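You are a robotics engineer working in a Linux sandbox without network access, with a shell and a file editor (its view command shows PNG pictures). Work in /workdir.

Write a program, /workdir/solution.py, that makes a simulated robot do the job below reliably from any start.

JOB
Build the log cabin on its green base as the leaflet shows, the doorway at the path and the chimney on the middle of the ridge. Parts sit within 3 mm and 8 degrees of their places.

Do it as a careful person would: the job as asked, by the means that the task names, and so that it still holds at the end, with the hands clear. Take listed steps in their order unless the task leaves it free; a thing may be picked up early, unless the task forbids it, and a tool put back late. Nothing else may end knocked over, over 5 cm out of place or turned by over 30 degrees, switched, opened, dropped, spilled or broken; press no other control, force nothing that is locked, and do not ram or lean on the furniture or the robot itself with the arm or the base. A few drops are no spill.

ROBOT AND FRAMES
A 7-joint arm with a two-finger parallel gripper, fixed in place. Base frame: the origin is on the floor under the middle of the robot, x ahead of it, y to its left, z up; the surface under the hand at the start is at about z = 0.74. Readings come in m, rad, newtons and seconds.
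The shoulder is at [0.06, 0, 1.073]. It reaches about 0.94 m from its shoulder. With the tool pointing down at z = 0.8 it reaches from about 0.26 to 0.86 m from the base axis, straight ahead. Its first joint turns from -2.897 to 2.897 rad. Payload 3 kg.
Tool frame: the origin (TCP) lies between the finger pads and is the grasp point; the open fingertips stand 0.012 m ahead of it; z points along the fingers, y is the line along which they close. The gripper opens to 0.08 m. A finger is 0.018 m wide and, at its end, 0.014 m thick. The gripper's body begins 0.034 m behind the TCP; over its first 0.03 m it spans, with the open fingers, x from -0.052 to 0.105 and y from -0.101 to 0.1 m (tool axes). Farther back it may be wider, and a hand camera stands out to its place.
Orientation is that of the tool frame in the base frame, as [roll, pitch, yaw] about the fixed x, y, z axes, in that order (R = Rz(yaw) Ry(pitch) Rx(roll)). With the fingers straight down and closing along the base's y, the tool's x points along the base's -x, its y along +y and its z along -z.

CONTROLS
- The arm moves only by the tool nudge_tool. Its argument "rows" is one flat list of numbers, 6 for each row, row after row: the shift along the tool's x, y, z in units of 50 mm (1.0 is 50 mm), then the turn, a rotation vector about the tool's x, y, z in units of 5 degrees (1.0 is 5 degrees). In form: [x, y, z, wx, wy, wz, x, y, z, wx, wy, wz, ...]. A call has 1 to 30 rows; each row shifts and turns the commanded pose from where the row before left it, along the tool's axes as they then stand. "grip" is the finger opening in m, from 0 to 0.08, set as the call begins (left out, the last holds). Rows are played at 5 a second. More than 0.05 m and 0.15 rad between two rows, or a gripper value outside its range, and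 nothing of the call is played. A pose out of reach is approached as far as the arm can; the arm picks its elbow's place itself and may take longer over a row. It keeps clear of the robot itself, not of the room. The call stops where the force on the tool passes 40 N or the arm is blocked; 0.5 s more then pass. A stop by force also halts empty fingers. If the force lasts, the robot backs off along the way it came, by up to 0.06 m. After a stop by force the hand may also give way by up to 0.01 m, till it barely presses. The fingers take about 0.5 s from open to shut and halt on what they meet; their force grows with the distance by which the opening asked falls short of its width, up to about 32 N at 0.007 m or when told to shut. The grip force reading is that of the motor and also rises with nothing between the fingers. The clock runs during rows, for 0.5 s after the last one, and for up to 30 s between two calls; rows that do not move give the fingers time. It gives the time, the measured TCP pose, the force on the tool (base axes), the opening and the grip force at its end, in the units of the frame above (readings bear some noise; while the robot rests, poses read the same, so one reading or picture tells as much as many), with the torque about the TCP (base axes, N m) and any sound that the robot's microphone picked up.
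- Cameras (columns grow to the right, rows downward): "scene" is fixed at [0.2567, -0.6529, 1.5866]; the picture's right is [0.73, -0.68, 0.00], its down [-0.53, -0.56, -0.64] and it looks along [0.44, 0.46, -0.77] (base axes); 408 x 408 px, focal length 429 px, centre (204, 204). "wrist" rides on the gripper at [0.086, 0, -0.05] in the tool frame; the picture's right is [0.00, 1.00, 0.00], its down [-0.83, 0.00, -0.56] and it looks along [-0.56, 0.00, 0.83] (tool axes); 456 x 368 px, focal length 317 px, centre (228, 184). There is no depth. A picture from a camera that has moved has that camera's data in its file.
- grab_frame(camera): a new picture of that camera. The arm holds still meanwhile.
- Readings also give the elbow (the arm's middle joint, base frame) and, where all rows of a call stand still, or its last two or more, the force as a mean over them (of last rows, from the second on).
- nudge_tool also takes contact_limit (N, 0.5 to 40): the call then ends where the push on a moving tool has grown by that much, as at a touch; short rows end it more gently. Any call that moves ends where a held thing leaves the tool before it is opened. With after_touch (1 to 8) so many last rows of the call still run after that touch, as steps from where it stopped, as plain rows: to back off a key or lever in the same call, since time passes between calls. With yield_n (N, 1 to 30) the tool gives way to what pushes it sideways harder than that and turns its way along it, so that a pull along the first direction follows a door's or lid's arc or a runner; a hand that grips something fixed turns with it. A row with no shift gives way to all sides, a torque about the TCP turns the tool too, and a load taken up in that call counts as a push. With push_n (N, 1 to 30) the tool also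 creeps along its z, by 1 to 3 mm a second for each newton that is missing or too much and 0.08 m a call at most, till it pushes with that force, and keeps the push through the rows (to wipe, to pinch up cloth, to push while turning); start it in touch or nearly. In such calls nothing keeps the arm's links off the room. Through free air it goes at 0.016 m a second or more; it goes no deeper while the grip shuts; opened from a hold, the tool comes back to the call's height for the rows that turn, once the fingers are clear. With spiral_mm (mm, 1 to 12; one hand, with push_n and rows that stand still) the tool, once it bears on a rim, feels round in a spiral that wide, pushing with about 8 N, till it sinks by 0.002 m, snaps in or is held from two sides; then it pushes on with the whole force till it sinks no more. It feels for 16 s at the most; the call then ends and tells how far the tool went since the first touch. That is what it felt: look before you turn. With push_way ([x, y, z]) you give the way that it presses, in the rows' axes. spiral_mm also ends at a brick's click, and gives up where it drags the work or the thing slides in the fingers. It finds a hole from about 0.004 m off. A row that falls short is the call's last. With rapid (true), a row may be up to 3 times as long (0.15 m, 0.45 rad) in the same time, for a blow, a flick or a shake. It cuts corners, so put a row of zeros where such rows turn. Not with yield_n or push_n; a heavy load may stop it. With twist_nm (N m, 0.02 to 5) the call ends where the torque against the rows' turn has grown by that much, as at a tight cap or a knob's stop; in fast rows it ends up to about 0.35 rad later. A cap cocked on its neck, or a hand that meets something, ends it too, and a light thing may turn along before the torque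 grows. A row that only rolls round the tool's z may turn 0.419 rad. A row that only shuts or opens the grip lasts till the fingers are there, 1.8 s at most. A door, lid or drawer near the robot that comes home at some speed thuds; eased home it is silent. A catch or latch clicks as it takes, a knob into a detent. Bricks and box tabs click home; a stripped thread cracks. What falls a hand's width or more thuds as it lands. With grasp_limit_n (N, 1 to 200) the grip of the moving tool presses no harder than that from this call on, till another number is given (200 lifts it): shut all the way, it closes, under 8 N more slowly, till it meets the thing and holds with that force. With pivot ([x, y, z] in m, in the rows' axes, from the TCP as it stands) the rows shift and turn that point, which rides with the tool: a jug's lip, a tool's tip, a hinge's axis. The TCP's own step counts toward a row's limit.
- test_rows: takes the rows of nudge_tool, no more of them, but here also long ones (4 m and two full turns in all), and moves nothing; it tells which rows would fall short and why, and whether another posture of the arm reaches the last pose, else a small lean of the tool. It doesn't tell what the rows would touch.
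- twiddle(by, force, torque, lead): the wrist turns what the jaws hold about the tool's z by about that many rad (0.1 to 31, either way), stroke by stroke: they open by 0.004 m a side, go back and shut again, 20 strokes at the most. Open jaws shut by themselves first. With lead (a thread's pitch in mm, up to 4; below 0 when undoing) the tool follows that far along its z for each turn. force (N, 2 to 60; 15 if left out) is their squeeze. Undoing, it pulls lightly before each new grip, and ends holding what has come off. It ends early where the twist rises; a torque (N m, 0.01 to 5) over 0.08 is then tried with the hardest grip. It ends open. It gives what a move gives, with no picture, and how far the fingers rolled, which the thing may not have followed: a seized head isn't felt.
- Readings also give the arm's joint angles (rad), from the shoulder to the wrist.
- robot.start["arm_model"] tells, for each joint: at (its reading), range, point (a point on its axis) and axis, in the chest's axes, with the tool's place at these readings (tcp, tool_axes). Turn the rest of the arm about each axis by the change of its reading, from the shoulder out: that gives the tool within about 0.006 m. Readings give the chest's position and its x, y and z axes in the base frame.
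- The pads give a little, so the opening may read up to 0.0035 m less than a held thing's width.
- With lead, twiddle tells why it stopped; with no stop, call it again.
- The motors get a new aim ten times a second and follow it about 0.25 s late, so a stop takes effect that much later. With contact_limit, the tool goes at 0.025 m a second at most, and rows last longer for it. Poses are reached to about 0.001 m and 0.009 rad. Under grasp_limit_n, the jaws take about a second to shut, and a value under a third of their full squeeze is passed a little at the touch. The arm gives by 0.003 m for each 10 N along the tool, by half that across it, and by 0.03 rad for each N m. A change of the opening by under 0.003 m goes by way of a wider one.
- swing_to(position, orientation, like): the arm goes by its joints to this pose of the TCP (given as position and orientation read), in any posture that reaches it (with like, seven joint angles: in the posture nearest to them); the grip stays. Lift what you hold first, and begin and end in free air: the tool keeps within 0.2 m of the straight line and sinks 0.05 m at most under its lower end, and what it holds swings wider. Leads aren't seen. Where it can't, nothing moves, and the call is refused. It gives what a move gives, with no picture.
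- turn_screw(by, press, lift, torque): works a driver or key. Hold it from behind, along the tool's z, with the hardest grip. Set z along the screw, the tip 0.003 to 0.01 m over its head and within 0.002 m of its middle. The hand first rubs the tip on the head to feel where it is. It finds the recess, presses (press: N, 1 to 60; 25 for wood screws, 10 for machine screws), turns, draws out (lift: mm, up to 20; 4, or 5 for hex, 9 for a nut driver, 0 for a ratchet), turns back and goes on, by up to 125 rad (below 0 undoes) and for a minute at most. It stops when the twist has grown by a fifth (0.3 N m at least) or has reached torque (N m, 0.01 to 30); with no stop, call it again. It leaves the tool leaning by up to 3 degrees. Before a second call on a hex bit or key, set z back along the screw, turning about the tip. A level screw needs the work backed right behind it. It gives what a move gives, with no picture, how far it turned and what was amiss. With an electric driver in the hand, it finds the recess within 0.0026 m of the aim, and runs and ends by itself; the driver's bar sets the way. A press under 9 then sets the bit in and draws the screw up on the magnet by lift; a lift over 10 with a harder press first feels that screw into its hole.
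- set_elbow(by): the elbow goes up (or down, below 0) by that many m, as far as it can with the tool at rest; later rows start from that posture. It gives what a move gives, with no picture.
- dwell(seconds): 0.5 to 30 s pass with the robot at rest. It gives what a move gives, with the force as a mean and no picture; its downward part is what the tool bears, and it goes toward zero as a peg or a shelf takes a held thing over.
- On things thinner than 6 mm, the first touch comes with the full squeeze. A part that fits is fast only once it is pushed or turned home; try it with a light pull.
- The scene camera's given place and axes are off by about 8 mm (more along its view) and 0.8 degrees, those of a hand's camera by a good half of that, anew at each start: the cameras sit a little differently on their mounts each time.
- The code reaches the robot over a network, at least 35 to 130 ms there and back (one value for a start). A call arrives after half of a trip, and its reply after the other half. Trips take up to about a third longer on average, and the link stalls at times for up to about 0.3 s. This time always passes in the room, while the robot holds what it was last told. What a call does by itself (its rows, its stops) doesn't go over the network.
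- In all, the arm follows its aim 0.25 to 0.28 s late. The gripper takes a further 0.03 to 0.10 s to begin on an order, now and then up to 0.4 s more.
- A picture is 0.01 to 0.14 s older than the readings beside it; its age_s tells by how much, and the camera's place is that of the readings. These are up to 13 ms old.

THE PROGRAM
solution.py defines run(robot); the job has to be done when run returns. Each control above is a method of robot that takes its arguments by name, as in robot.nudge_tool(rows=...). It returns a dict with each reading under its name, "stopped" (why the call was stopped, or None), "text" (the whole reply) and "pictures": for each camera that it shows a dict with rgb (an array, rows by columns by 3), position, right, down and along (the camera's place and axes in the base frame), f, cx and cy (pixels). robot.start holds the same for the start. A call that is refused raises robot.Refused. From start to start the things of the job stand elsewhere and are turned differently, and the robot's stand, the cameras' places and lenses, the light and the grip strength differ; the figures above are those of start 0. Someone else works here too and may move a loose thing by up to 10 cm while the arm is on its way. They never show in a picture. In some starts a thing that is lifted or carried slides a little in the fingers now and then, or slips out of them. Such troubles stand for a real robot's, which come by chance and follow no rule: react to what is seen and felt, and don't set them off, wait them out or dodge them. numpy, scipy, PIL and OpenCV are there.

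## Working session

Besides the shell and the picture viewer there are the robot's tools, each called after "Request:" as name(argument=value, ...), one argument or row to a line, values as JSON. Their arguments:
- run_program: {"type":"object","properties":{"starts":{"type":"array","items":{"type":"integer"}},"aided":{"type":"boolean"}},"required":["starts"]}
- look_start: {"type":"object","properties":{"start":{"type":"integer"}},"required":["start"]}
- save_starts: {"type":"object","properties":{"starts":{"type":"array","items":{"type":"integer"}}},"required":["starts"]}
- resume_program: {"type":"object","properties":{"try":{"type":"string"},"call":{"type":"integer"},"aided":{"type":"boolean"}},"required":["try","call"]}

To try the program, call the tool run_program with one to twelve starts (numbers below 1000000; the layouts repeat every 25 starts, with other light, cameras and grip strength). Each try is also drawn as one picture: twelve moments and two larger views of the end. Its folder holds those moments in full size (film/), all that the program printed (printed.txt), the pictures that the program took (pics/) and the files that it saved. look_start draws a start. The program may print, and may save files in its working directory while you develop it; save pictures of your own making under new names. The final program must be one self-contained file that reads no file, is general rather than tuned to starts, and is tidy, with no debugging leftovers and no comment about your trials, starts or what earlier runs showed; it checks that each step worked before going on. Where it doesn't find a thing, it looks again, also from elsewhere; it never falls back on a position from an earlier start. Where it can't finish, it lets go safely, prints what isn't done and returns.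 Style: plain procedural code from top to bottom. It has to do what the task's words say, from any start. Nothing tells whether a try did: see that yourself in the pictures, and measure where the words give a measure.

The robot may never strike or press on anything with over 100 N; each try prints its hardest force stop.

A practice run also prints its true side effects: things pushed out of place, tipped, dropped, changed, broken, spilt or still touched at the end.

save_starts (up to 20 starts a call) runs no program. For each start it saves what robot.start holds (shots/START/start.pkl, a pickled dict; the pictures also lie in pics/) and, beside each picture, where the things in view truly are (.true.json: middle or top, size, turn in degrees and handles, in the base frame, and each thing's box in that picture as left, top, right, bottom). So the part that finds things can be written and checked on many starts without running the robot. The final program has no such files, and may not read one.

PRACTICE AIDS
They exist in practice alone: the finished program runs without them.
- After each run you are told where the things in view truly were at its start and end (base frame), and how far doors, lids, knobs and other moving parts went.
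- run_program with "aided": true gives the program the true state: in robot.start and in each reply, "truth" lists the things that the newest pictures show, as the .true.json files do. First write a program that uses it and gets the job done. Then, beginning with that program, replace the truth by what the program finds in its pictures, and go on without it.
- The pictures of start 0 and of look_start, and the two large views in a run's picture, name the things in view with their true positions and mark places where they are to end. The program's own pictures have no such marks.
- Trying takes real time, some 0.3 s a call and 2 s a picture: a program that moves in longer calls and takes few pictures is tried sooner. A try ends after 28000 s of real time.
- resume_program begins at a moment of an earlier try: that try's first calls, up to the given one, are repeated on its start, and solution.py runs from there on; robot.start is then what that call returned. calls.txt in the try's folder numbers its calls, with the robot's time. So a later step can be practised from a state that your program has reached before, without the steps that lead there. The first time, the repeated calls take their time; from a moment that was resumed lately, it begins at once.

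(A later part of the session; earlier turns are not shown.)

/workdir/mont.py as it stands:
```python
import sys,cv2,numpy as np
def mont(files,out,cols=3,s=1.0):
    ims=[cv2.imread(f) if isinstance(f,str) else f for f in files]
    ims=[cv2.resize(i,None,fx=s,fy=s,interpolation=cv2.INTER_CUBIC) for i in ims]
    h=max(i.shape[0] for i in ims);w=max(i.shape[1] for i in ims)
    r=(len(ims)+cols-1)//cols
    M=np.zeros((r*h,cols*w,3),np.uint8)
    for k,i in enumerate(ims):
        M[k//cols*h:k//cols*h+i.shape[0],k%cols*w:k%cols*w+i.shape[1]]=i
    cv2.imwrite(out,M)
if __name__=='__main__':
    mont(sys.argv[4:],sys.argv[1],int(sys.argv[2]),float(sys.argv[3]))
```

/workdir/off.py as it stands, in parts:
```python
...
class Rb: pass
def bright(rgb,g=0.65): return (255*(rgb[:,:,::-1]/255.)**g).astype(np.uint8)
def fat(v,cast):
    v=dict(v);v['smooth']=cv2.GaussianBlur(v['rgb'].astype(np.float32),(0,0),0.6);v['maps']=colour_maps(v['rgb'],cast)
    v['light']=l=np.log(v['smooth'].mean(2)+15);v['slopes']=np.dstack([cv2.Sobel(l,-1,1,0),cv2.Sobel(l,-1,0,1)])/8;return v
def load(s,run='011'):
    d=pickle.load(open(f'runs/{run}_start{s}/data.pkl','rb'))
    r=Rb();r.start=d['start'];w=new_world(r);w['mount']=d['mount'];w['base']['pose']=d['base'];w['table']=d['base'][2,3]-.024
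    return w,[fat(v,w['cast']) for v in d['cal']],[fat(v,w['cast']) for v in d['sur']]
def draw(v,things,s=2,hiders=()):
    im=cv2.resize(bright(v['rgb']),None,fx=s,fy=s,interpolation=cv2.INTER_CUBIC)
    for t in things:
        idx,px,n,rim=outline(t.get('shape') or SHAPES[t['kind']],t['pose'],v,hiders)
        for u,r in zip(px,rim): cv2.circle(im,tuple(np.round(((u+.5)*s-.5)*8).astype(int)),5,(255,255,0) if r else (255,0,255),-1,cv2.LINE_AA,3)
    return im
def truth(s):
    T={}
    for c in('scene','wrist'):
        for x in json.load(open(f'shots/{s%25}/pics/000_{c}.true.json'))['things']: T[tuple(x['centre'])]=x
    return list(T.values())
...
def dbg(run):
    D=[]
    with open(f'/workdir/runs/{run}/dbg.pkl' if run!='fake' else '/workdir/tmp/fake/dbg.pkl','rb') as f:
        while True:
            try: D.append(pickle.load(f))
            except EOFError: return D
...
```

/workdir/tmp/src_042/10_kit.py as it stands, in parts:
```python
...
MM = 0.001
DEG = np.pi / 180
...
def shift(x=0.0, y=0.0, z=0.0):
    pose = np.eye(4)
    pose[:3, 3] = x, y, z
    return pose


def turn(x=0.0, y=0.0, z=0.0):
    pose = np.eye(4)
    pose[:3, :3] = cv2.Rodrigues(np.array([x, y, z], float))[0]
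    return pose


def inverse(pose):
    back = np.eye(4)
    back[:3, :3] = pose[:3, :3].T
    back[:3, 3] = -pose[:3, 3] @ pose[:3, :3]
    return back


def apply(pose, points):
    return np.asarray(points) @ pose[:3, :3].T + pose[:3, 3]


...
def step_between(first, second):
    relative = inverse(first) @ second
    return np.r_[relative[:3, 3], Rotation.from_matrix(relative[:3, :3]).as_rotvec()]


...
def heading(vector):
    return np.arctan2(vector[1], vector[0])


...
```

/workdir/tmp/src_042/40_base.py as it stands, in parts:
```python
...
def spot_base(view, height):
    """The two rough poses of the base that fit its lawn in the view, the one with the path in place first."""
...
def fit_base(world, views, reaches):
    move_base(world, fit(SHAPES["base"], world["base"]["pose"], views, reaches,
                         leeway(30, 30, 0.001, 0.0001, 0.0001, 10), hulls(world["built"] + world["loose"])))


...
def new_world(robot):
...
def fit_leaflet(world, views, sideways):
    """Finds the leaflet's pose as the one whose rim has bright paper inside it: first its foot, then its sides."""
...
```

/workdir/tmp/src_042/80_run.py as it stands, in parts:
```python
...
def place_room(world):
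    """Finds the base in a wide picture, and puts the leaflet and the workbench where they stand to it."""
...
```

```bash
cd /workdir && cat src/70_move.py; cat off.py; cat res.sh; cat sv.py
```

```text
# ---------------------------------------------------------------- moving a part

def other_lies(world, part):
    """The part's pose and the others that it could be mistaken for."""
    pose, shape = part["pose"], part["shape"]
    guesses = [resting(world, shape, pose), resting(world, shape, pose @ (BY_ENDS if part["kind"] == "chimney" else ON_SIDE))]
    return [pose] + [guess for guess in guesses if abs(guess[2, 3] - pose[2, 3]) < 5 * MM]


def holding(world, grasp):
    """Whether the fingers stand as far apart as this grasp needs."""
    return -4 * MM < world["reading"]["gripper_width"] - grasp["width"] < 1.5 * MM + grasp["slack"]


def look_closely(world, part):
    """Refits the part to a new picture. Tells whether it lies as expected."""
    view, shape = snap(world), part["shape"]
    score, pose = best_fit(world, part["kind"], other_lies(world, part), [view], (12, 8, 5, 3, 2), part)
    settled = resting(world, shape, pose)
    if abs(apply(settled, shape["corners"]) - apply(pose, shape["corners"])).max() < 3 * MM:
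        pose = fit(shape, settled, [view], (5, 3, 2), leeway(5, 5, 0.1, 0.1, 0.1, 5, inverse(settled)),
                   hulls(neighbours(world, shape, pose[:3, 3], part)))
    debug(world, "close", view, part["kind"], pose, part["pose"], score)
    distance, angle = gap_between(part["pose"], pose)
    if score < (0.45 if world["failed"] else 0.6):
        world["doubt"] = pose[:3, 3]
        return False
    part["pose"] = pose
    return distance < 4 * MM and angle < 7 * DEG


def still_there(world, part):
    """Whether a new picture shows the part where it was seen last."""
    view = snap(world)
    score, pose = best_fit(world, part["kind"], [part["pose"]], [view], (4, 2), part)
    debug(world, "close", view, part["kind"], pose, part["pose"], score)
    return score > (0.7 if part["shape"]["radius"] > 0.05 else 0.5) and gap_between(part["pose"], pose)[0] < 3 * MM


def approach(world, goal, opening):
    """Lowers the open fingers to the goal, gently. Tells whether nothing was in their way."""
    ready = goal @ shift(z=-22 * MM)
    if play(world, straight(world["aim"], ready, 15 * MM) + [ready]) and steer(world, ready, finger_points(opening), 1.2 * MM):
        play(world, [world["aim"] @ shift(z=depth * MM) for depth in (4, 7, 10, 13, 16, 18, 19.5, 21, 22)], contact_limit=5)
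    return gap_between(goal, world["tool"])[0] < 3.7 * MM


def note_failure(world, part, pose):
    """Rules out this tool pose for now, and has the part sought afresh."""
    world["failed"].append(pose)
    world["doubt"] = part["pose"][:3, 3]
    part["doubted"] = True


def reach_for(world, move):
    """Brings the open fingers round the part. Tells whether they are there."""
    part, grasp = move["part"], move["grasp"]
    part["pose"] = move["start"]
    free = travel(world, part["pose"] @ grasp["pose"] @ shift(z=-HOVER), grip=move["opening"])
    for second_time in (False, True):
        if free and not look_closely(world, part):
            if world["doubt"] is None:
                return False
            break
        if not free or not approach(world, part["pose"] @ grasp["pose"], move["opening"]):
            break
        if second_time or grasp["slack"] or still_there(world, part):
            return True
        withdraw(world)
    log("   blocked", step_between(part["pose"] @ grasp["pose"], world["tool"]) / U, world["reading"]["wrist_force"], (world["reading"]["stopped"] or "")[:40])
    note_failure(world, part, move["start"] @ grasp["pose"])
    return False


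def withdraw(world):
    slide(world, -world["aim"][:3, 2] * HOVER, 10 * MM)


def pick_up(world, move):
    """Grips the part and lifts it. Tells whether it is in the hand."""
    part, grasp = move["part"], move["grasp"]
    if reach_for(world, move):
        miss = step_between(part["pose"] @ grasp["pose"], world["tool"]) * (1, 0, 1, 0, 1, 0)
        set_grip(world, 0)
        log("   width", world["reading"]["gripper_width"], world["reading"]["wrist_force"], (miss / U)[[0, 2]], (step_between(part["pose"] @ grasp["pose"], world["tool"]) / U)[[0, 2]], quiet=holding(world, grasp))
        if holding(world, grasp):
            forget(world, part)
            world.update(held=part, hold=inverse(stepped(grasp["pose"], miss)), failed=[])
            slide(world, (0, 0, 25 * MM), 6 * MM)
            return True
        set_grip(world, move["opening"])
        note_failure(world, part, move["start"] @ grasp["pose"])
    withdraw(world)
    return False


def stroke(world, move):
    """Draws or tips a part with the fingertips, which leaves it to be found anew."""
    part, path = move["part"], move["path"]
    planned = part["pose"]
    there = travel(world, path[0] @ shift(z=-HOVER), grip=move["opening"])
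    if there and look_closely(world, part):
        path = [shift(*(part["pose"] - planned)[:3, 3]) @ pose for pose in path]
        if approach(world, path[0], move["opening"]):
            play(world, path[1:], **move["options"])
            part["pose"] = shift(*(path[-1] - path[0])[:3, 3]) @ part["pose"]
        log("   stroke", (world["tool"] - path[-1])[:3, 3] / MM, world["reading"]["wrist_force"], (world["reading"]["stopped"] or "")[:60])
        world["aim"] = world["tool"]
        withdraw(world)
    elif there and world["doubt"] is None:
        return
    note_failure(world, part, move["path"][0])


def measure_hold(world, grasp):
    """Sees how the held part sits between the fingers, where its weight may have made it sink and tip.

    Gives the view and the score of the fit.
    """
    view, shape, hold, tool = snap(world), world["held"]["shape"], world["hold"], world["tool"]
    holds = [hold, inverse(grasp["square"])] if grasp["slack"] else [hold]
    down = -tool[2, :3] * (1, 0, 1)
    tipping = np.clip(np.cross(hold[:3, 3], down)[1] / (12 * MM), -1, 1)
    fits = []
    for pitch, depth, doubt, start in product((0, 6, 13, 22), (0, 3, 8), (0.3, 2), holds):
        stiffness = leeway(doubt, 0.5, 5, 0.1 + grasp["slack"] / MM, 2, 0.3, inverse(hold))
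        guess = tool @ shift(*depth * MM * down) @ turn(y=tipping * pitch * DEG) @ start
        pose = fit(shape, guess, [view], (8, 5, 3, 2) if pitch + depth + doubt > 1 else (4, 3, 2), stiffness)
        fits.append((agreement(shape, pose, [view]) - 0.005 * (pitch + depth + 5 * doubt), pose))
    score, pose = max(fits, key=lambda entry: entry[0])
    debug(world, "hold", view, world["held"]["kind"], pose, tool @ hold, score)
    if score > 0.35:
        world["hold"] = inverse(tool) @ pose
    return view, score


def height_over(world, goal):
    return (world["tool"] @ world["hold"] - goal)[2, 3]


def lower(world, goal, above, below):
    """Lowers the held part on to the goal until it touches. Gives how far above the goal that was."""
    ready = shift(z=above) @ goal @ inverse(world["hold"])
    load = apply(world["hold"], world["held"]["shape"]["corners"])
    if play(world, straight(world["aim"], ready, 5 * MM) + [ready], contact_limit=5) and steer(world, ready, load, 0.6 * MM):
        slide(world, (0, 0, -above - below), 1.2 * MM, contact_limit=4)
    log("   seat", step_between(goal, world["tool"] @ world["hold"]) / U, world["reading"]["wrist_force"], world["reading"]["gripper_width"], (world["reading"]["stopped"] or "free")[-50:])
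    return height_over(world, goal)


def likeliest_offset(misses):
    """Where the notches most likely mesh, given the offsets at which they did not."""
    offsets = grid(np.linspace(-3, 3, 25), np.linspace(-3, 3, 25)) * MM
    chances = np.exp(-np.hypot(np.linalg.norm(offsets, axis=1), 0.7 * MM) / (0.6 * MM))
    for miss in misses:
        chances *= 1 - 0.5 * ramp(abs(offsets - miss).max(1), MM, 0.3 * MM)
    return offsets[np.argmax(chances)]


def rub(world, goal):
    """Rubs the held part lightly over the logs towards the goal, so that it sinks in where the notches mesh.

    Gives how far above the goal it ends.
    """
    world["aim"] = world["tool"]
    way = (goal - world["tool"] @ world["hold"])[:3, 3] * (1, 1, 0)
    path = straight(world["tool"], shift(*way) @ world["tool"], 0.25 * MM)
    play(world, path + path[-1:] * 2, push_n=2, push_way=(-world["tool"][2, :3]).tolist())
    world["aim"] = world["tool"]
    if height_over(world, goal) < 3.2 * MM:
        slide(world, (0, 0, -7 * MM), 1.2 * MM, contact_limit=3)
    log("   rub", step_between(goal, world["tool"] @ world["hold"]) / U, world["reading"]["wrist_force"])
    return height_over(world, goal)


def seat(world, grasp, goal):
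    """Sets the held part into its place on the cabin. Tells whether it has sunk in there."""
    part, misses = world["held"], []
    notched = part["kind"] not in ("roof panel", "chimney")
    if part["kind"] == "roof panel":
        # Set down a little way up the slope, it clears the gables' lips and then slides down to them.
        goal = goal @ shift(y=3 * MM * np.sign(goal[2, 1]))
    for _ in range(8):
        view, score = measure_hold(world, grasp)
        if score < 0.3 and not misses or base_misfit(world, view, [(part["shape"]["hull"], world["tool"] @ world["hold"])]) > 0.12:
            return False
        for rubbing in (False, True, True, True) if notched else (False,):
            target = goal @ shift(*likeliest_offset(misses))
            height = rub(world, target) if rubbing else lower(world, target, 7 * MM, 5 * MM)
            if height < -4 * MM or height > 12 * MM or not holding(world, grasp):
                return False
            if height < 2.3 * MM:
                centre(world, shift(z=height + 0.3 * MM) @ goal)
                return True
            misses.append(step_between(shift(z=height) @ goal, world["tool"] @ world["hold"])[:2])
        slide(world, (0, 0, 5 * MM), 5 * MM)
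    return False


def centre(world, goal):
    """Eases the seated part, and the logs under it within their play, towards the goal."""
    for _ in range(3):
        error = (goal - world["tool"] @ world["hold"])[:3, 3]
        if np.linalg.norm(error[:2]) < 0.8 * MM or not slide(world, 0.7 * error, MM, contact_limit=4):
            break
    log("   centred", step_between(goal, world["tool"] @ world["hold"]) / U, quiet=True)


def release(world, pile):
    """Lets go of the held part, which joins the loose or the built ones, and withdraws."""
    part = world["held"]
    part["pose"] = world["tool"] @ world["hold"]
    set_grip(world, min(world["reading"]["gripper_width"] + 9 * MM, WIDE_OPEN))
    world[pile].append(part)
    world["held"] = None
    withdraw(world)


def set_aside(world, move):
    """Puts the held part down beside the cabin, making up for the way it sits in the fingers where there is room for that."""
    part, grasp = move["part"], move["grasp"]
    measure_hold(world, grasp)
    goals = spare_poses(world, part, UPRIGHT) if move["final"] else [move["goal"]]
    goal = best_access(world, part, goals, dict(grasp, pose=inverse(world["hold"]) @ shift(z=-3 * MM)), (0,))[1]
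    if goal is None:
        goal = move["start" if move["final"] else "goal"] @ grasp["pose"] @ world["hold"]
        points = apply(goal, part["shape"]["samples"][:, 0])
        goal = shift(z=max(0, *ground(world, points) - points[:, 2])) @ goal
    if holding(world, grasp):
        travel(world, shift(z=1.5 * SAG) @ goal @ inverse(world["hold"]))
    if holding(world, grasp):
        measure_hold(world, grasp)
        if lower(world, goal, 8 * MM, 15 * MM) < 25 * MM:
            release(world, "loose")


def let_go(world):
    """Puts down a part that sits in the fingers in an unknown way, feeling for the table on a free spot."""
    part = world["held"]
    spot = free_spots(world, part)[0]
    height = 2 * part["shape"]["radius"] + HOVER
    if travel(world, shift(*spot) @ shift(z=height) @ turn(z=heading(spot)) @ DOWN):
        slide(world, (0, 0, TIP + 2 * MM - height), 4 * MM, contact_limit=3)
    release(world, "loose")


def deliver(world, move):
    """Carries the held part to its goal; if it will not go in there, to a free spot. Tells whether it is at its goal."""
    grasp = move["grasp"]
    if move["final"]:
        if travel(world, shift(z=2 * SAG) @ move["goal"] @ inverse(world["hold"])) and seat(world, grasp, move["goal"]):
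            release(world, "built")
            return True
        slide(world, (0, 0, 25 * MM), 8 * MM)
    if holding(world, grasp):
        log("   aside", world["reading"]["gripper_width"])
        set_aside(world, move)
    log("   DROPPED", world["reading"]["clock"], world["tool"][:3, 3] / MM, world["reading"]["gripper_width"], quiet=not world["held"])
    arrived = not move["final"] and not world["held"]
    if world["held"] and world["reading"]["gripper_width"] > 2 * MM:
        let_go(world)
    world.update(held=None, doubt=world["tool"][:3, 3])
    move["part"]["doubted"] = True
    return arrived
import pickle,json,time,glob
from core import *
from mont import mont
np.set_printoptions(precision=2,suppress=True,linewidth=170)
U=np.repeat([MM,DEG],3)
class Rb: pass
def bright(rgb,g=0.65): return (255*(rgb[:,:,::-1]/255.)**g).astype(np.uint8)
def fat(v,cast):
    v=dict(v);v['smooth']=cv2.GaussianBlur(v['rgb'].astype(np.float32),(0,0),0.6);v['maps']=colour_maps(v['rgb'],cast)
    v['light']=l=np.log(v['smooth'].mean(2)+15);v['slopes']=np.dstack([cv2.Sobel(l,-1,1,0),cv2.Sobel(l,-1,0,1)])/8;return v
def load(s,run='011'):
    d=pickle.load(open(f'runs/{run}_start{s}/data.pkl','rb'))
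    r=Rb();r.start=d['start'];w=new_world(r);w['mount']=d['mount'];w['base']['pose']=d['base'];w['table']=d['base'][2,3]-.024
    return w,[fat(v,w['cast']) for v in d['cal']],[fat(v,w['cast']) for v in d['sur']]
def draw(v,things,s=2,hiders=()):
    im=cv2.resize(bright(v['rgb']),None,fx=s,fy=s,interpolation=cv2.INTER_CUBIC)
    for t in things:
        idx,px,n,rim=outline(t.get('shape') or SHAPES[t['kind']],t['pose'],v,hiders)
        for u,r in zip(px,rim): cv2.circle(im,tuple(np.round(((u+.5)*s-.5)*8).astype(int)),5,(255,255,0) if r else (255,0,255),-1,cv2.LINE_AA,3)
    return im
def truth(s):
    T={}
    for c in('scene','wrist'):
        for x in json.load(open(f'shots/{s%25}/pics/000_{c}.true.json'))['things']: T[tuple(x['centre'])]=x
    return list(T.values())
STARTS=[2,4,5,7,8,15,16,19,21,24]
def dbg(run):
    D=[]
    with open(f'/workdir/runs/{run}/dbg.pkl' if run!='fake' else '/workdir/tmp/fake/dbg.pkl','rb') as f:
        while True:
            try: D.append(pickle.load(f))
            except EOFError: return D
def full(t): return dict({'doubted':False,**t},shape=t.get('shape') or SHAPES[t['kind']])
def show(d,s=1,label=''):
    im=draw(d['view'],[d['part']] if d['part'] and d['tag']!='end' else [],s);cv2.putText(im,f"{label} {d['tag']}",(3,14),0,.5,(255,255,255),1);return im
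def world_of(D,i):
    d=D[i];return dict(room=d['workbench']@shift(y=.58),cast=d['cast'],mount=d['mount'],base=make_thing('base',d['base']),leaflet=make_thing('leaflet',d['leaflet']),built=[full(t) for t in d['built']],loose=[full(t) for t in d['loose']],boards=D[0]['boards'],shoulder=d['shoulder'],lens=d['lens'],table=d['table'],tool=None,aim=None,workbench=make_thing('workbench',d.get('workbench')),held=None,hold=d.get('hold'),failed=[],doubt=None)
#!/bin/bash
# res.sh RUN I  < experiment(w) source : builds a solution.py that resumes from debug entry I
cd /workdir; (cat x_dbg.py x_res.py; echo "RES_RUN,RES_I='$1',$2"; cat) > tmp/x_both.py; ./build.sh tmp/x_both.py; python3 tmp/callat.py $1 $2
# sv.py cols scale run:i,j,k run:i ...
import sys
from off import *
ims=[]
for a in sys.argv[3:]:
    r,idx=a.split(':');D=dbg(r)
    ims+=[show(D[int(i)],1,r[-4:]+' '+i) for i in idx.split(',')]
mont(ims,'/workdir/tmp/a.png',int(sys.argv[1]),float(sys.argv[2]))
```

```bash
cd /workdir && cat > tmp/t30.py <<'E'
import sys;sys.path.insert(0,'/workdir')
from off import *
D=dbg('042_start113')
d=D[0]
print('wb',d['workbench'][:3,3],heading(d['workbench'][:3,0])/DEG,'leaf',d['leaflet'][:3,3],heading(d['leaflet'][:3,0])/DEG,d['cast'])
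for t in truth(13): print(t['name'] if 'name' in t else '',t['centre'],t.get('size'))
import glob
for r in sorted(glob.glob('runs/0[34]*_start*')):
    s=int(r.split('start')[1])
    if s%25 in(13,):
        try:
            with open(r+'/dbg.pkl','rb') as f: e=pickle.load(f)
            print(r,e['workbench'][:3,3],heading(e['workbench'][:3,0])/DEG,e['leaflet'][:3,3],heading(e['leaflet'][:3,0])/DEG,[t['pose'][:3,3] for t in e['loose'] if t['kind']=='chimney'])
        except Exception as ex: print(r,ex)
mont([bright(v['rgb']) for v in d['view']],'/workdir/tmp/a.png',4,.8)
E
python3 tmp/t30.py; cat tmp/t20.py
```

```text
wb [1.2  0.44 0.74] 56.69608841038918 leaf [0.59 0.68 0.74] 44.880821228027344 [-0.03  0.06]
cabin base [0.479, 0.57, 0.757] [0.17, 0.27, 0.034]
side wall log [0.127, 0.543, 0.75] [0.18, 0.014, 0.019]
side wall log [0.205, 0.718, 0.759] [0.18, 0.014, 0.019]
side wall log [0.237, 0.75, 0.759] [0.18, 0.014, 0.019]
side wall log [0.245, 0.806, 0.759] [0.18, 0.014, 0.019]
side wall log [0.3, 0.814, 0.759] [0.18, 0.014, 0.019]
side wall log [0.344, 0.829, 0.759] [0.18, 0.014, 0.019]
door log [0.159, 0.598, 0.75] [0.042, 0.014, 0.019]
end wall log [0.522, 0.344, 0.759] [0.118, 0.014, 0.019]
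door log [0.321, 0.634, 0.759] [0.042, 0.014, 0.019]
end wall log [0.554, 0.375, 0.759] [0.118, 0.014, 0.019]
door log [0.376, 0.686, 0.759] [0.042, 0.014, 0.019]
end wall log [0.586, 0.407, 0.759] [0.118, 0.014, 0.019]
door log [0.429, 0.706, 0.759] [0.042, 0.014, 0.019]
end wall log [0.618, 0.439, 0.759] [0.118, 0.014, 0.019]
cabin gable [0.65, 0.47, 0.77] [0.132, 0.014, 0.043]
runs/030_start63 [1.   0.28 0.74] 45.32048721313476 [0.59 0.68 0.74] 45.32048721313476 [array([0.56, 0.13, 0.76])]
runs/039_start113 [0.98 0.25 0.74] 45.38082122802735 [0.53 0.69 0.74] 45.38082122802735 [array([0.56, 0.13, 0.76])]
runs/042_start113 [1.2  0.44 0.74] 56.69608841038918 [0.59 0.68 0.74] 44.880821228027344 []
import sys;sys.path.insert(0,'/workdir')
from off import *
ims=[]
for r in sys.argv[1:]:
    d=pickle.load(open(f'runs/{r}/dbg.pkl','rb'));w=world_of([d],0)
    V=[fat(v,w['cast']) for v in d['view']]
    fit_leaflet(w,V,100)
    mid=d['base']@shift(-.015,0,-.024);yaw=round(heading(d['leaflet'][:3,0])/DEG/45)*45*DEG
    R=shift(*mid[:3,3])@turn(z=yaw)
    xs=np.arange(.35,-.5,-.003);ys=np.arange(.68,-.68,-.003)
    P=apply(R,grid(xs,ys,(0,)));tot=0;wt=1e-6
    for v in V:
        rays=v['camera'][:3,3]-P
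        k=(in_sight(v,P)*(rays[:,2]/np.linalg.norm(rays,axis=1))**20).reshape(len(xs),-1,1)
        tot=tot+k*pick_pixels(v['smooth'],project(v,P).reshape(len(xs),-1,2));wt=wt+k
    im=np.ascontiguousarray(bright(tot/wt))
    def line(pose,pts,c):
        q=apply(inverse(R)@pose,pts);cv2.polylines(im,[np.c_[(.68-q[:,1])/.003,(.35-q[:,0])/.003].round().astype(np.int32)],False,c,1)
    L=w['leaflet']['pose']
    line(L,[(.1,-.21,0),(0,-.21,0),(0,.21,0),(.1,.21,0)],(255,255,0));line(L,[(-.6,.53,0),(.2,.53,0),(.2,-.6,0)],(0,0,255));line(w['workbench']['pose'],[(-.6,0,0),(.2,0,0)],(255,0,255))
    cv2.putText(im,r,(3,14),0,.5,(255,255,255),1);ims.append(im)
cv2.imwrite('tmp/a.png',np.vstack([np.hstack(ims[i:i+3]) for i in range(0,len(ims),3)]))
```

View /workdir/tmp/a.png

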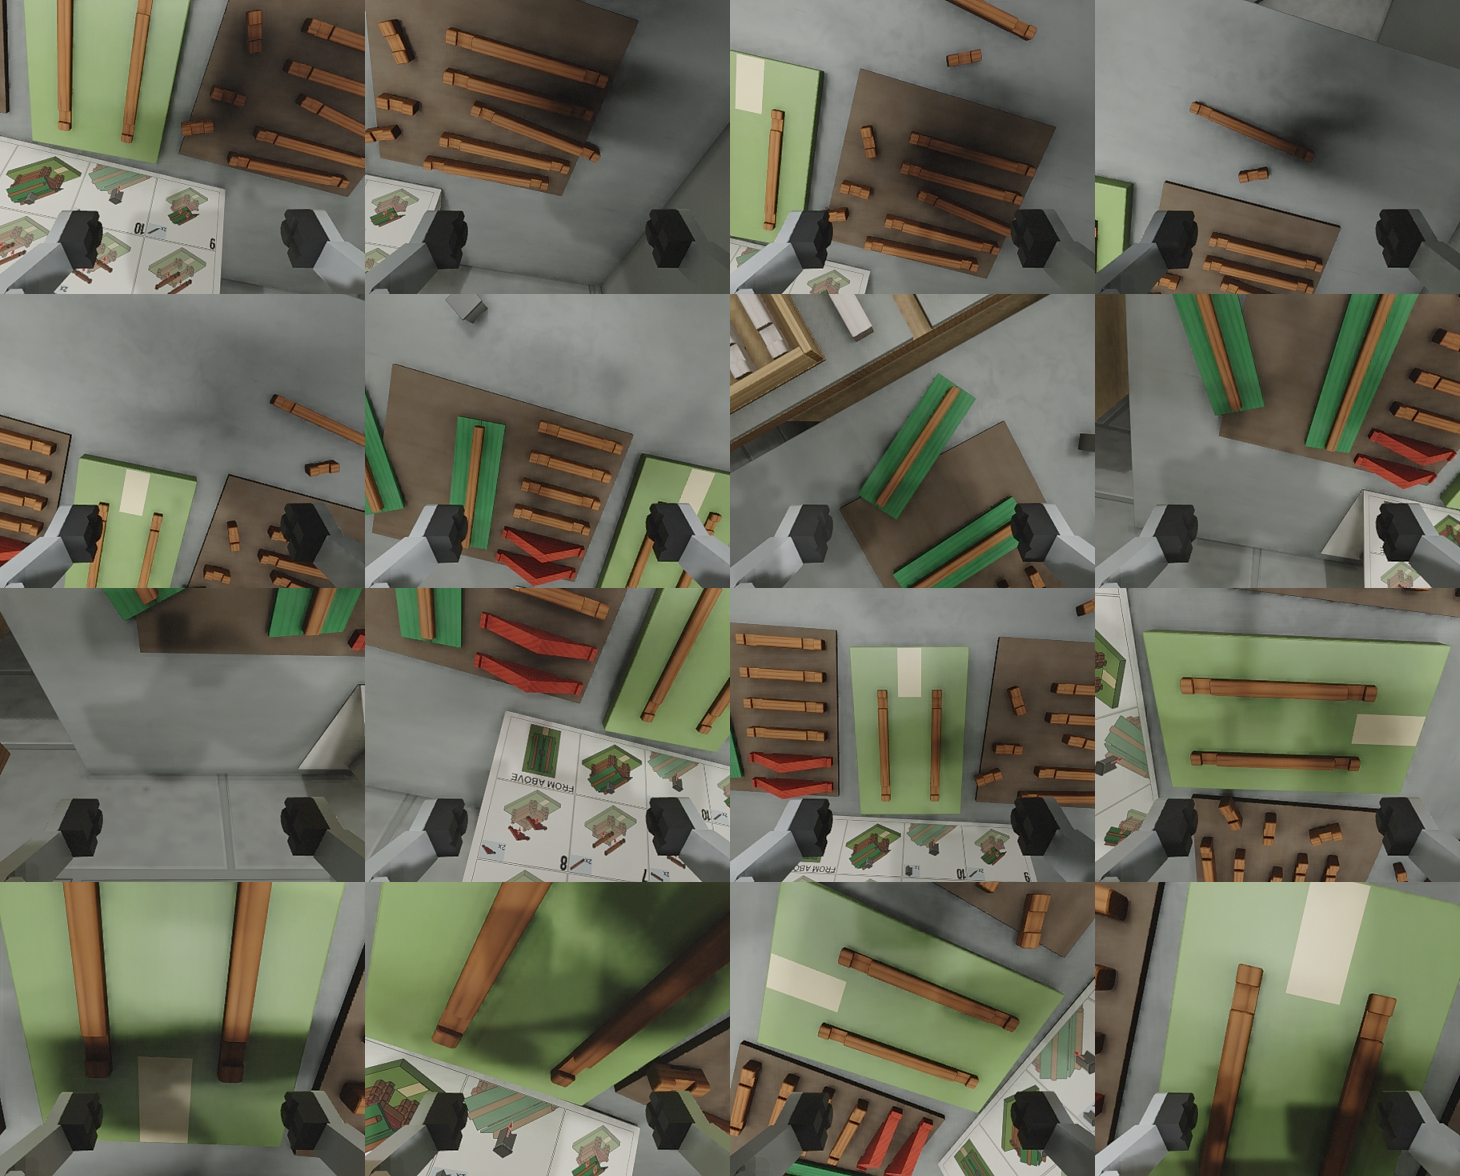

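```bash
cd /workdir && head -12 runs/042_start113/log.txt | cut -c1-200; cat tmp/t18.py; cat > tmp/t31.py <<'E'
import sys;sys.path.insert(0,'/workdir')
from off import *
import glob
for r in sorted(glob.glob('runs/042_start*')+glob.glob('runs/039_start*')+glob.glob('runs/038_start*'),key=lambda r:int(r.split('start')[1])%25):
    with open(r+'/dbg.pkl','rb') as f: e=pickle.load(f)
    room=e['workbench']@shift(y=.58)
    print(r[5:],int(r.split('start')[1])%25,'wbyaw %.1f'%(heading(e['workbench'][:3,0])/DEG),'leaf in room',(step_between(room,e['leaflet'])/U)[[0,1,5]].round(),'base in room',(apply(inverse(room)@e['base'],(-.015,0,0))/MM)[:2].round(), round((heading(e['base'][:3,0])-heading(room[:3,0]))/DEG),'robot',(inverse(room)[:2,3]/MM).round())
E
python3 tmp/t31.py
```

```text
~   SHORT [0.8 0.6 0.2 1.2 -0.1 1.7 0.1] [440.7 539.9 1054.7] 
~   SHORT [0.6 0.7 0.4 1.4 -0.4 1.1 -1.3] [512. 558.1 925.6] 
~   SHORT [0.4 0.7 0.5 2. -0.7 0.5 -2.6] [448.5 513.1 822.1] 
~   SHORT [0.8 0.9 0.2 1.4 -0. 0.7 -0.5] [514.1 620.6 824.4] 
~   SHORT [1.1 0.7 -0.2 1.5 0.2 1.1 1.1] [453.7 592.8 923.4] 
~   SHORT [0.9 1.1 0. 1. -0.1 1.5 -0.1] [474.9 554.5 828.3] 
cal [0.02 0.03 0. 0.03 0.01 0. 0.82 0.83 0.81 0.85 0.85 0.75]
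~   SHORT [1.1 0.8 0. 1. -0. 1.4 0.] [415.6 651.1 996.3] 
~   SHORT [1.3 0.8 0.1 1.2 -0.1 1.2 0.4] [190.3 740.3 985.8] 
~   SHORT [1.2 0.7 0.1 1.2 0. 1.6 0.2] [252.7 642.6 1008.9] 
~   SHORT [1.3 0.2 0.2 1.9 0.1 1.3 0.4] [87.3 550.1 1008.8] 
~   SHORT [1. 0.1 0.1 2.1 -0. 1.3 0.] [296.7 436.3 1008.5] 
import sys;sys.path.insert(0,'/workdir')
from off import *
rng=np.random.default_rng(0)
F=sorted(glob.glob('runs/03[0389]*/dbg.pkl'))[int(sys.argv[1])::2]
for f in F:
    d=pickle.load(open(f,'rb'))
    if d['tag']!='survey': continue
    w=world_of([d],0);L=d['leaflet'];V=[fat(v,w['cast']) for v in d['view']]
    mid=d['base']@shift(-.015,0,-.024);g=mid@turn(z=np.pi*(mid[:2,0]@mid[:2,3]<0))@shift(.17)
    out=[]
    def err(): return (step_between(L,w['leaflet']['pose'])/U)[[0,1,5]]
    w['leaflet']['pose']=g;fit_leaflet(w,V[10:11],0);out.append(err()*(1,0,1))
    w['leaflet']['pose']=g;fit_leaflet(w,V[10:],0);out.append(err()*(1,0,1))
    for k in range(3):
        w['leaflet']['pose']=L@shift(*rng.uniform(-1,1,2)*(.045,.09))@turn(z=rng.uniform(-5,5)*DEG);fit_leaflet(w,V,180);out.append(err())
    out=np.array(out)
    if (abs(out)>(5,8,1.5)).any(): print(f[5:-8],out.round().astype(int).tolist())
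039_start100 0 wbyaw 0.0 leaf in room [0. 3. 0.] base in room [-157.    2.] -2 robot [-851.   37.]
039_start101 1 wbyaw -0.1 leaf in room [ 7. 25. -1.] base in room [-152.    2.] 0 robot [-822.  -13.]
042_start127 2 wbyaw 0.1 leaf in room [4. 1. 0.] base in room [-173.    3.] 2 robot [-799.  -12.]
038_start77 2 wbyaw -0.2 leaf in room [-3.  1.  0.] base in room [-179.    2.] 2 robot [-806.  -16.]
039_start103 3 wbyaw -0.2 leaf in room [ 0. 31.  0.] base in room [-166.   -0.] 6 robot [-853.   34.]
038_start79 4 wbyaw 0.0 leaf in room [0. 3. 0.] base in room [-182.    3.] 0 robot [-803.   88.]
042_start130 5 wbyaw -0.1 leaf in room [11. 21. -0.] base in room [-169.   -4.] 1 robot [-792.   35.]
038_start80 5 wbyaw -0.2 leaf in room [ 0. 23.  0.] base in room [-179.   -3.] 1 robot [-802.   36.]
042_start131 6 wbyaw 0.1 leaf in room [ -20. -116.    2.] base in room [-194.   -3.] 0 robot [-872.   38.]
039_start106 6 wbyaw 0.1 leaf in room [-23. -36.   2.] base in room [-193.   -3.] 0 robot [-871.   37.]
039_start107 7 wbyaw 0.1 leaf in room [-12. -15.   1.] base in room [-193.   -3.] 4 robot [-800.   88.]
039_start108 8 wbyaw -0.2 leaf in room [ 9. -1. -1.] base in room [-174.   -7.] 3 robot [-798.   85.]
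039_start109 9 wbyaw -0.1 leaf in room [-5.  7.  1.] base in room [-185.  -13.] 2 robot [-850.   85.]
039_start110 10 wbyaw 44.9 leaf in room [-11.  47.   1.] base in room [-183.    5.] 5 robot [-899.  -15.]
042_start111 11 wbyaw 0.0 leaf in room [ 15. -17.  -2.] base in room [-157.    4.] 3 robot [-835.  -14.]
042_start136 11 wbyaw -0.1 leaf in room [  6. -15.  -2.] base in room [-166.    4.] 4 robot [-845.  -15.]
039_start111 11 wbyaw 3.8 leaf in room [ 10. -40.  -6.] base in room [-159.  -46.] 0 robot [-836.  -19.]
038_start86 11 wbyaw -0.1 leaf in room [ 14. -16.  -1.] base in room [-243.  -29.] 4 robot [-837.  -15.]
039_start112 12 wbyaw 44.9 leaf in room [10. -3. -1.] base in room [-161.   -3.] -4 robot [-890.  136.]
042_start113 13 wbyaw 56.7 leaf in room [-131.   55.  -12.] base in room [-289.   87.] -8 robot [-1028.   175.]
039_start113 13 wbyaw 45.4 leaf in room [ 0. 45.  0.] base in room [-121.   -0.] 3 robot [-863.  -59.]
038_start89 14 wbyaw -0.0 leaf in room [ -8. -14.   1.] base in room [-191.    1.] 3 robot [-859.   37.]
042_start140 15 wbyaw 0.1 leaf in room [28.  8. -2.] base in room [-186.   15.] -180 robot [-753.   38.]
042_start141 16 wbyaw 0.2 leaf in room [1. 1. 0.] base in room [-160.    6.] -4 robot [-851.  -12.]
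039_start116 16 wbyaw -0.1 leaf in room [ 3.  2. -0.] base in room [-158.    6.] -4 robot [-849.  -14.]
038_start91 16 wbyaw -0.2 leaf in room [0. 3. 0.] base in room [-161.    6.] -4 robot [-852.  -16.]
038_start92 17 wbyaw 44.9 leaf in room [-15. -29.   2.] base in room [-195.    1.] 0 robot [-916.   34.]
042_start143 18 wbyaw 45.1 leaf in room [-38.  97.   3.] base in room [-221.    1.] -2 robot [-935.   88.]
038_start93 18 wbyaw 45.0 leaf in room [-39.  34.   4.] base in room [-225.    2.] -2 robot [-940.   88.]
042_start144 19 wbyaw 44.9 leaf in room [ 3. -8. -1.] base in room [-189.   -1.] 1 robot [-906.   86.]
042_start145 20 wbyaw 0.2 leaf in room [ -2. -57.   0.] base in room [-196.    3.] -2 robot [-852.   38.]
038_start95 20 wbyaw 0.5 leaf in room [  0. -57.   0.] base in room [-192.    4.] -2 robot [-848.   41.]
042_start146 21 wbyaw 0.0 leaf in room [15. 15. -1.] base in room [-150.   -0.] 1 robot [-834.  -13.]
038_start97 22 wbyaw -0.2 leaf in room [0. 1. 0.] base in room [-161.   -3.] 2 robot [-853.   33.]
038_start98 23 wbyaw -0.0 leaf in room [  8. -26.  -1.] base in room [-187.    2.] 0 robot [-846.  136.]
038_start99 24 wbyaw 45.1 leaf in room [ 16. -33.  -2.] base in room [-153.    2.] 0 robot [-872.   38.]
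```

Request:
save_starts(
  starts=[113],
)

```text
shots/113: start.pkl, pics/000_scene.true.json, pics/000_wrist.true.json
```

```bash
cd /workdir && cat > tmp/t32.py <<'E'
import sys;sys.path.insert(0,'/workdir')
from off import *
out=[]
for f in sorted(glob.glob('shots/*/start.pkl'),key=lambda f:int(f.split('/')[1])):
    s=int(f.split('/')[1]);r=Rb();r.start=pickle.load(open(f,'rb'));w=new_world(r)
    try: place_room(w)
    except Exception as e: print(s,'none');continue
    b=[t for t in truth(s) if t['name']=='cabin base'][0]
    T=shift(*b['centre'])@turn(z=(b['turn'] if 'turn' in b else b['yaw_deg'] if 'yaw_deg' in b else 0)*DEG+np.pi/2)
    e=step_between(T,w['base']['pose']@shift(-.015))/U
    out.append((s,*e[[0,1,5]].round().astype(int).tolist()))
print(out);print(b)
r=Rb();r.start=pickle.load(open('shots/113/start.pkl','rb'));w=new_world(r);place_room(w)
d=pickle.load(open('runs/042_start113/dbg.pkl','rb'));V=[fat(v,w['cast']) for v in d['view']]
print(step_between(d['leaflet'],w['leaflet']['pose'])/U)
v=dict(V[10]);v['camera']=v['nominal'];w['base']['pose']=spot_base(v,.764)[0];fit_base(w,[v],(10,6,3))
fit_leaflet(w,[v],0);print(step_between(d['leaflet'],w['leaflet']['pose'])/U)
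cv2.imwrite('tmp/a.png',draw(v,[w['leaflet'],w['base']],2))
E
python3 tmp/t32.py
```

```text
[(0, -28, 18, -93), (1, 15, -1, -89), (2, -5, -26, -88), (3, -6, -10, -84), (4, 1, 2, -90), (5, -26, 17, -89), (6, -29, -10, -90), (7, -9, -4, -86), (8, -5, 9, -88), (9, -1, -7, -88), (10, -15, -12, -38), (11, -1, 16, -86), (12, -5, 4, -48), (13, -13, 11, -40), (14, 19, 14, -87), (15, -13, 13, 90), (16, -20, -3, -95), (17, -6, -9, -44), (18, -38, -14, -47), (19, -5, -4, -44), (20, -18, 10, -91), (21, -35, 0, -88), (22, 7, -11, -89), (23, -33, 14, -90), (24, -57, -2, -44), (113, -13, 21, -41), (200, 8, -6, -92), (201, -2, -2, -89), (202, -20, 25, -88), (203, 0, -15, -84), (204, 2, 3, -90), (205, -17, -3, -89), (206, 8, -5, -90), (207, 41, 5, -85), (208, 2, 3, -88), (209, -34, 1, -88), (210, 8, -21, -40), (211, 20, 14, -86), (212, -29, -1, -49), (213, -13, 14, -42), (214, 18, 10, -88), (215, -29, -2, 90), (216, -14, -11, -94), (217, 19, -5, -45), (218, 0, -7, -47), (219, 27, -11, -44)]
{'name': 'cabin base', 'centre': [0.568, 0.444, 0.757], 'size': [0.17, 0.27, 0.034], 'yaw': -44.0, 'tilt': 0, 'foot_top_z': [0.74, 0.774]}
[-15.92  17.33   0.72   0.     0.     4.  ]
[71.55 22.95  0.72  0.    0.   16.8 ]
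```

View /workdir/tmp/a.png

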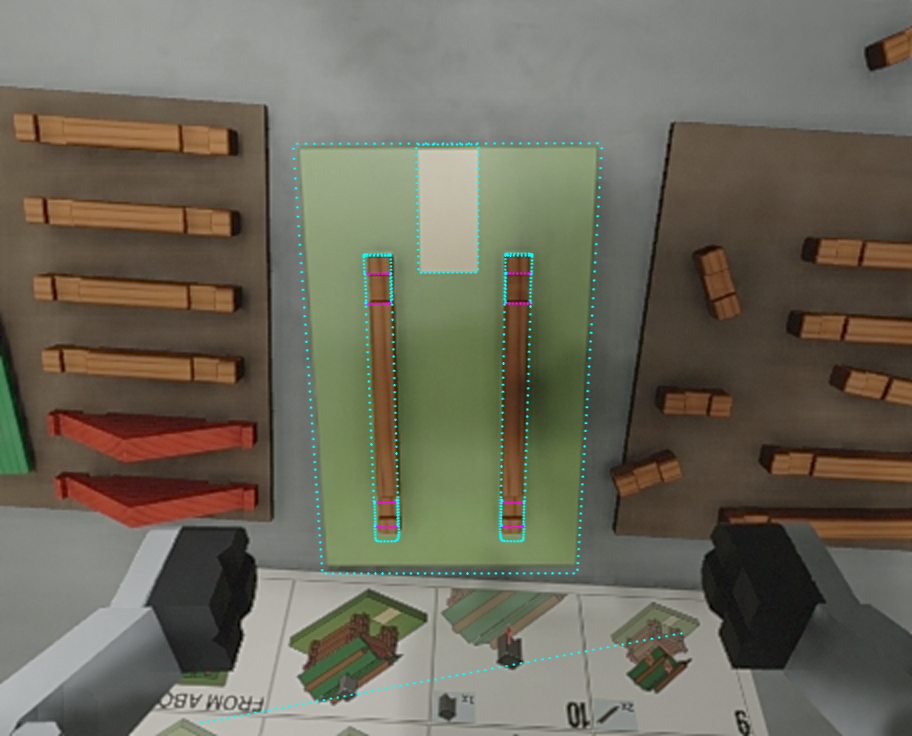

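View /workdir/runs/042_start131/film.png

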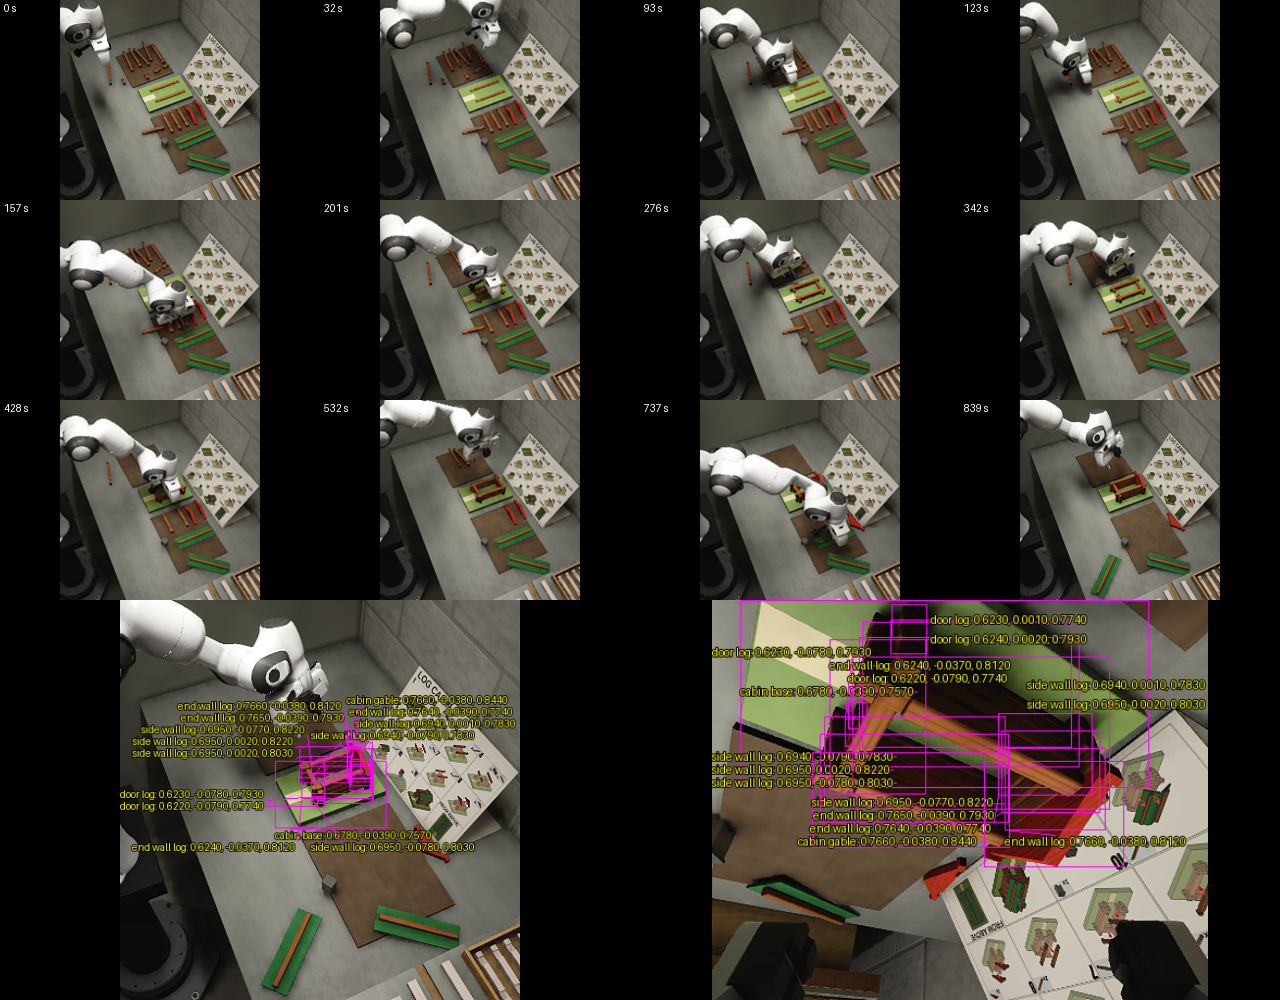

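```bash
cd /workdir && sed -n '/^15 gable t 631/,$p' runs/042_start131/log.txt | cut -c1-230 | head -75
```

```text
15 gable t 631.0 from [803.4 -219.2 771.5] [-0.01 -0. 1.] grasp [0. -0.2 7.] [0. -0.14 -0.99] 23 [0. 0. 1.] False
~   SHORT [-0.4 0.9 0.1 1.3 -0.1 0.7 -1.8] [796. -218.9 827.5] 
   71 close [-0. 0.3 -0.3 0.2 -0.3 0.2] 0.83
~   width 0.014 [-1.0, -0.5, 0.7] [-0.13 0.15] [-0.13 -0.05]
   aside 0.0139
   72 hold [-0.1 -1. 0.9 -7.8 0.8 -0.1] 0.92
   SHORT [-0.5 0.7 0.1 1.5 -0. 0.8 -1.8] [722. -300. 865.3] stopped in row 8: the held thing left th
   DROPPED 647.4 [722. -300. 865.3] 0.0
~   SHORT [-0.2 0.3 0.1 1.8 -0.2 1. -1.5] [680. -110.6 996.9] 
~   SHORT [-0.3 0.9 -0.2 0.9 0.1 1.6 -0.1] [709. -288.1 955.2] 
   73 search
~   SHORT [-0.3 0.7 -0.1 1.3 -0.3 1.2 -1.3] [711.7 -313.6 972.6] 
   74 search
~   gone roof panel [694.3 -359.3 761.7] 0.84
~   gone chimney [538.3 -329. 771.5] 0.78
   seen gable [804.6 -228.2 756.8] 0.92
~   75 check [0.7 0.2 -0.2 0.2 -0.1 -0.1] 0.72
~   75 check [1.3 0.8 5. -0.1 0. 2.1] 0.45
   75 check [0.3 -0.3 0.4 0. -0.1 0.1] 0.86
~   SHORT [0.2 0.3 -0.2 1.9 0.2 1. 1.3] [678.2 39.1 996.9] 
~   76 check [0.6 0.2 -0. 0.3 0.1 -0.1] 0.68
~   76 check [0.5 0.6 1. -0.5 0.7 -0.4] 0.59
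   76 check [0.4 -0.1 0.5 -0.2 -0.1 0.1] 0.81
15 gable t 668.4 from [804.6 -228.2 756.8] [0.05 -0.96 0.27] stroke [30. -120. 0.] [0.49 -0.29 -0.82]
~   SHORT [-0. 0.8 -0.3 1.7 -0.1 -0. 0.5] [781.4 -210. 821.3] 
   77 close [0.2 -0.3 1.6 1.2 -0.2 -0.6] 0.68
   FORCE 685.5 stopped in row 9: the arm was blocked (forearm on something outside); the commanded pose is now the measured one [-0.6, -0.1, 0.1] [809.5 -227.7 782.]
   stroke [-24. 120.8 0.1] [-0.6, -0.1, 0.1] stopped in row 9: the arm was blocked (forearm on something 
~   SHORT [-0.4 0.9 0. 1.1 -0. 1.2 -0.] [758.9 -316. 936.6] 
   78 search
~   SHORT [-0.4 1. 0.1 0.9 -0.6 1. -1.8] [828.6 -321.9 971.6] 
   79 search
~   gone roof panel [694.3 -359.3 761.7] 0.79
   seen gable [807.2 -225.9 756.7] 0.87
15 gable t 695.8 from [807.2 -225.9 756.7] [0.04 -0.97 0.26] stroke [20. -120. 0.] [0.33 -0.09 -0.94]
~   SHORT [-0.3 0.9 0. 1.5 -0.1 0.4 0.] [795.3 -222.9 825.6] 
   80 close [-0.3 0.3 0.6 -0.2 0. -0.2] 0.79
   FORCE 723.6 stopped in row 17: the force on the tool passed its limit at 40 N (the readings are from after the stop); the commanded pose is now the measured one [0.6, 0.6, 0.8] [830.8 -336.6 769.2]
   stroke [0. 10.9 -10.1] [0.6, 0.6, 0.8] stopped in row 17: the force on the tool passed its limit at
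~   SHORT [-0.4 0.8 0. 1.1 -0. 1.2 -0.] [751.8 -316.9 940.1] 
   81 search
~   SHORT [-0.6 1. 0.1 0.9 -0.1 1.3 -0.9] [744. -387.7 955.4] 
   82 search
   seen gable [828. -322.8 748.6] 0.89
15 roof panel t 730.9 from [694.3 -359.3 761.7] [0. -0. 1.] grasp [-28. 0. 12.] [0. 0. -1.] 33 [0. 0. 1.] False
~   SHORT [-0.6 0.8 0.1 1.5 -0.1 0.8 -0.5] [667.5 -359.7 823.6] 
   83 close [-0.7 0.2 -0.2 -0. 0. -0.] 0.93
   84 close [0.1 -0.2 0.4 -0.1 -0.2 -0.1] 0.91
~   width 0.0122 [0.2, 0.0, -0.4] [-0.85 -0.85] [-0.85 -0.95]
   aside 0.0122
   85 hold [-0.1 -0.3 -0.1 -0. 0. -0.1] 0.9
~   SHORT [-1.1 0.5 0.1 2.2 -0.1 0.5 -1.6] [373.7 -454.9 803.1] 
   86 hold [-0.4 0.5 -1.9 -0. 2.6 -0.1] 0.93
   seat [-0.15 0.01 -0.01 -0.1 -0.08 0.26] [0.0, -0.1, -0.1] 0.0122 es on the row's line, as far along as the tool got
~   DROPPED 763.8 [370.6 -456.8 816.3] 0.0212
~   SHORT [-0.9 0.3 -0.1 2. 0. 1.2 -0.1] [360.6 -443.4 953.5] 
   87 search
~   SHORT [-0.9 0.2 -0. 2.1 -0.4 0.9 -1.2] [351.8 -467.1 974.] 
   88 search
   seen roof panel [392.6 -437.5 753.3] 0.86
~   SHORT [-0.1 0.8 0.3 1.1 -0.2 1.6 0.2] [745. 102.3 995.1] 
~   SHORT [0.3 1. 0.3 0.8 -0.2 1.6 0.5] [720.6 343.8 988.3] 
~   SHORT [0. 0.4 0.4 1.7 -0. 1.3 0.4] [605.4 242.2 992.6] 
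~   SHORT [0.1 0.2 0.6 2.1 0.1 1.2 0.6] [444.2 344.4 994.5] 
~   elbow [0.1 0.2 0.6 2.1 0.1 1.2 0.6] [444.2 344.4 994.5] 790.5
~   elbow [0.1 0.2 0.6 2.1 0.1 1.2 0.6] [444.3 344.3 994.4] 791.5
~   SHORT [-0.1 -0.2 0.3 2.4 0.1 1.2 0.1] [444.3 103.8 993.] 
~   SHORT [-0.4 -0.1 -0. 2.4 -0.1 1.2 -0.3] [444.3 -177.1 992.9] 
~   SHORT [-0.7 0.3 -0.2 1.8 -0.2 1.2 -0.7] [442.7 -457.4 992.6] 
~   SHORT [-0.5 0.6 -0.1 1.4 -0.1 1.4 -0.5] [603.5 -377.6 992.1] 
~   SHORT [-0.6 0.8 -0. 1.1 0. 1.2 -0.7] [666.4 -459.9 971.6] 
~   SHORT [-0.2 0.9 -0. 0.9 -0.1 1.7 -0.2] [745.1 -176.9 991.6] 
   seen roof panel [684.7 -512.9 757.9] 0.82
   seen roof panel [393.5 -437.2 753.] 0.81
   seen gable [828.5 -322.9 748.1] 0.9
```

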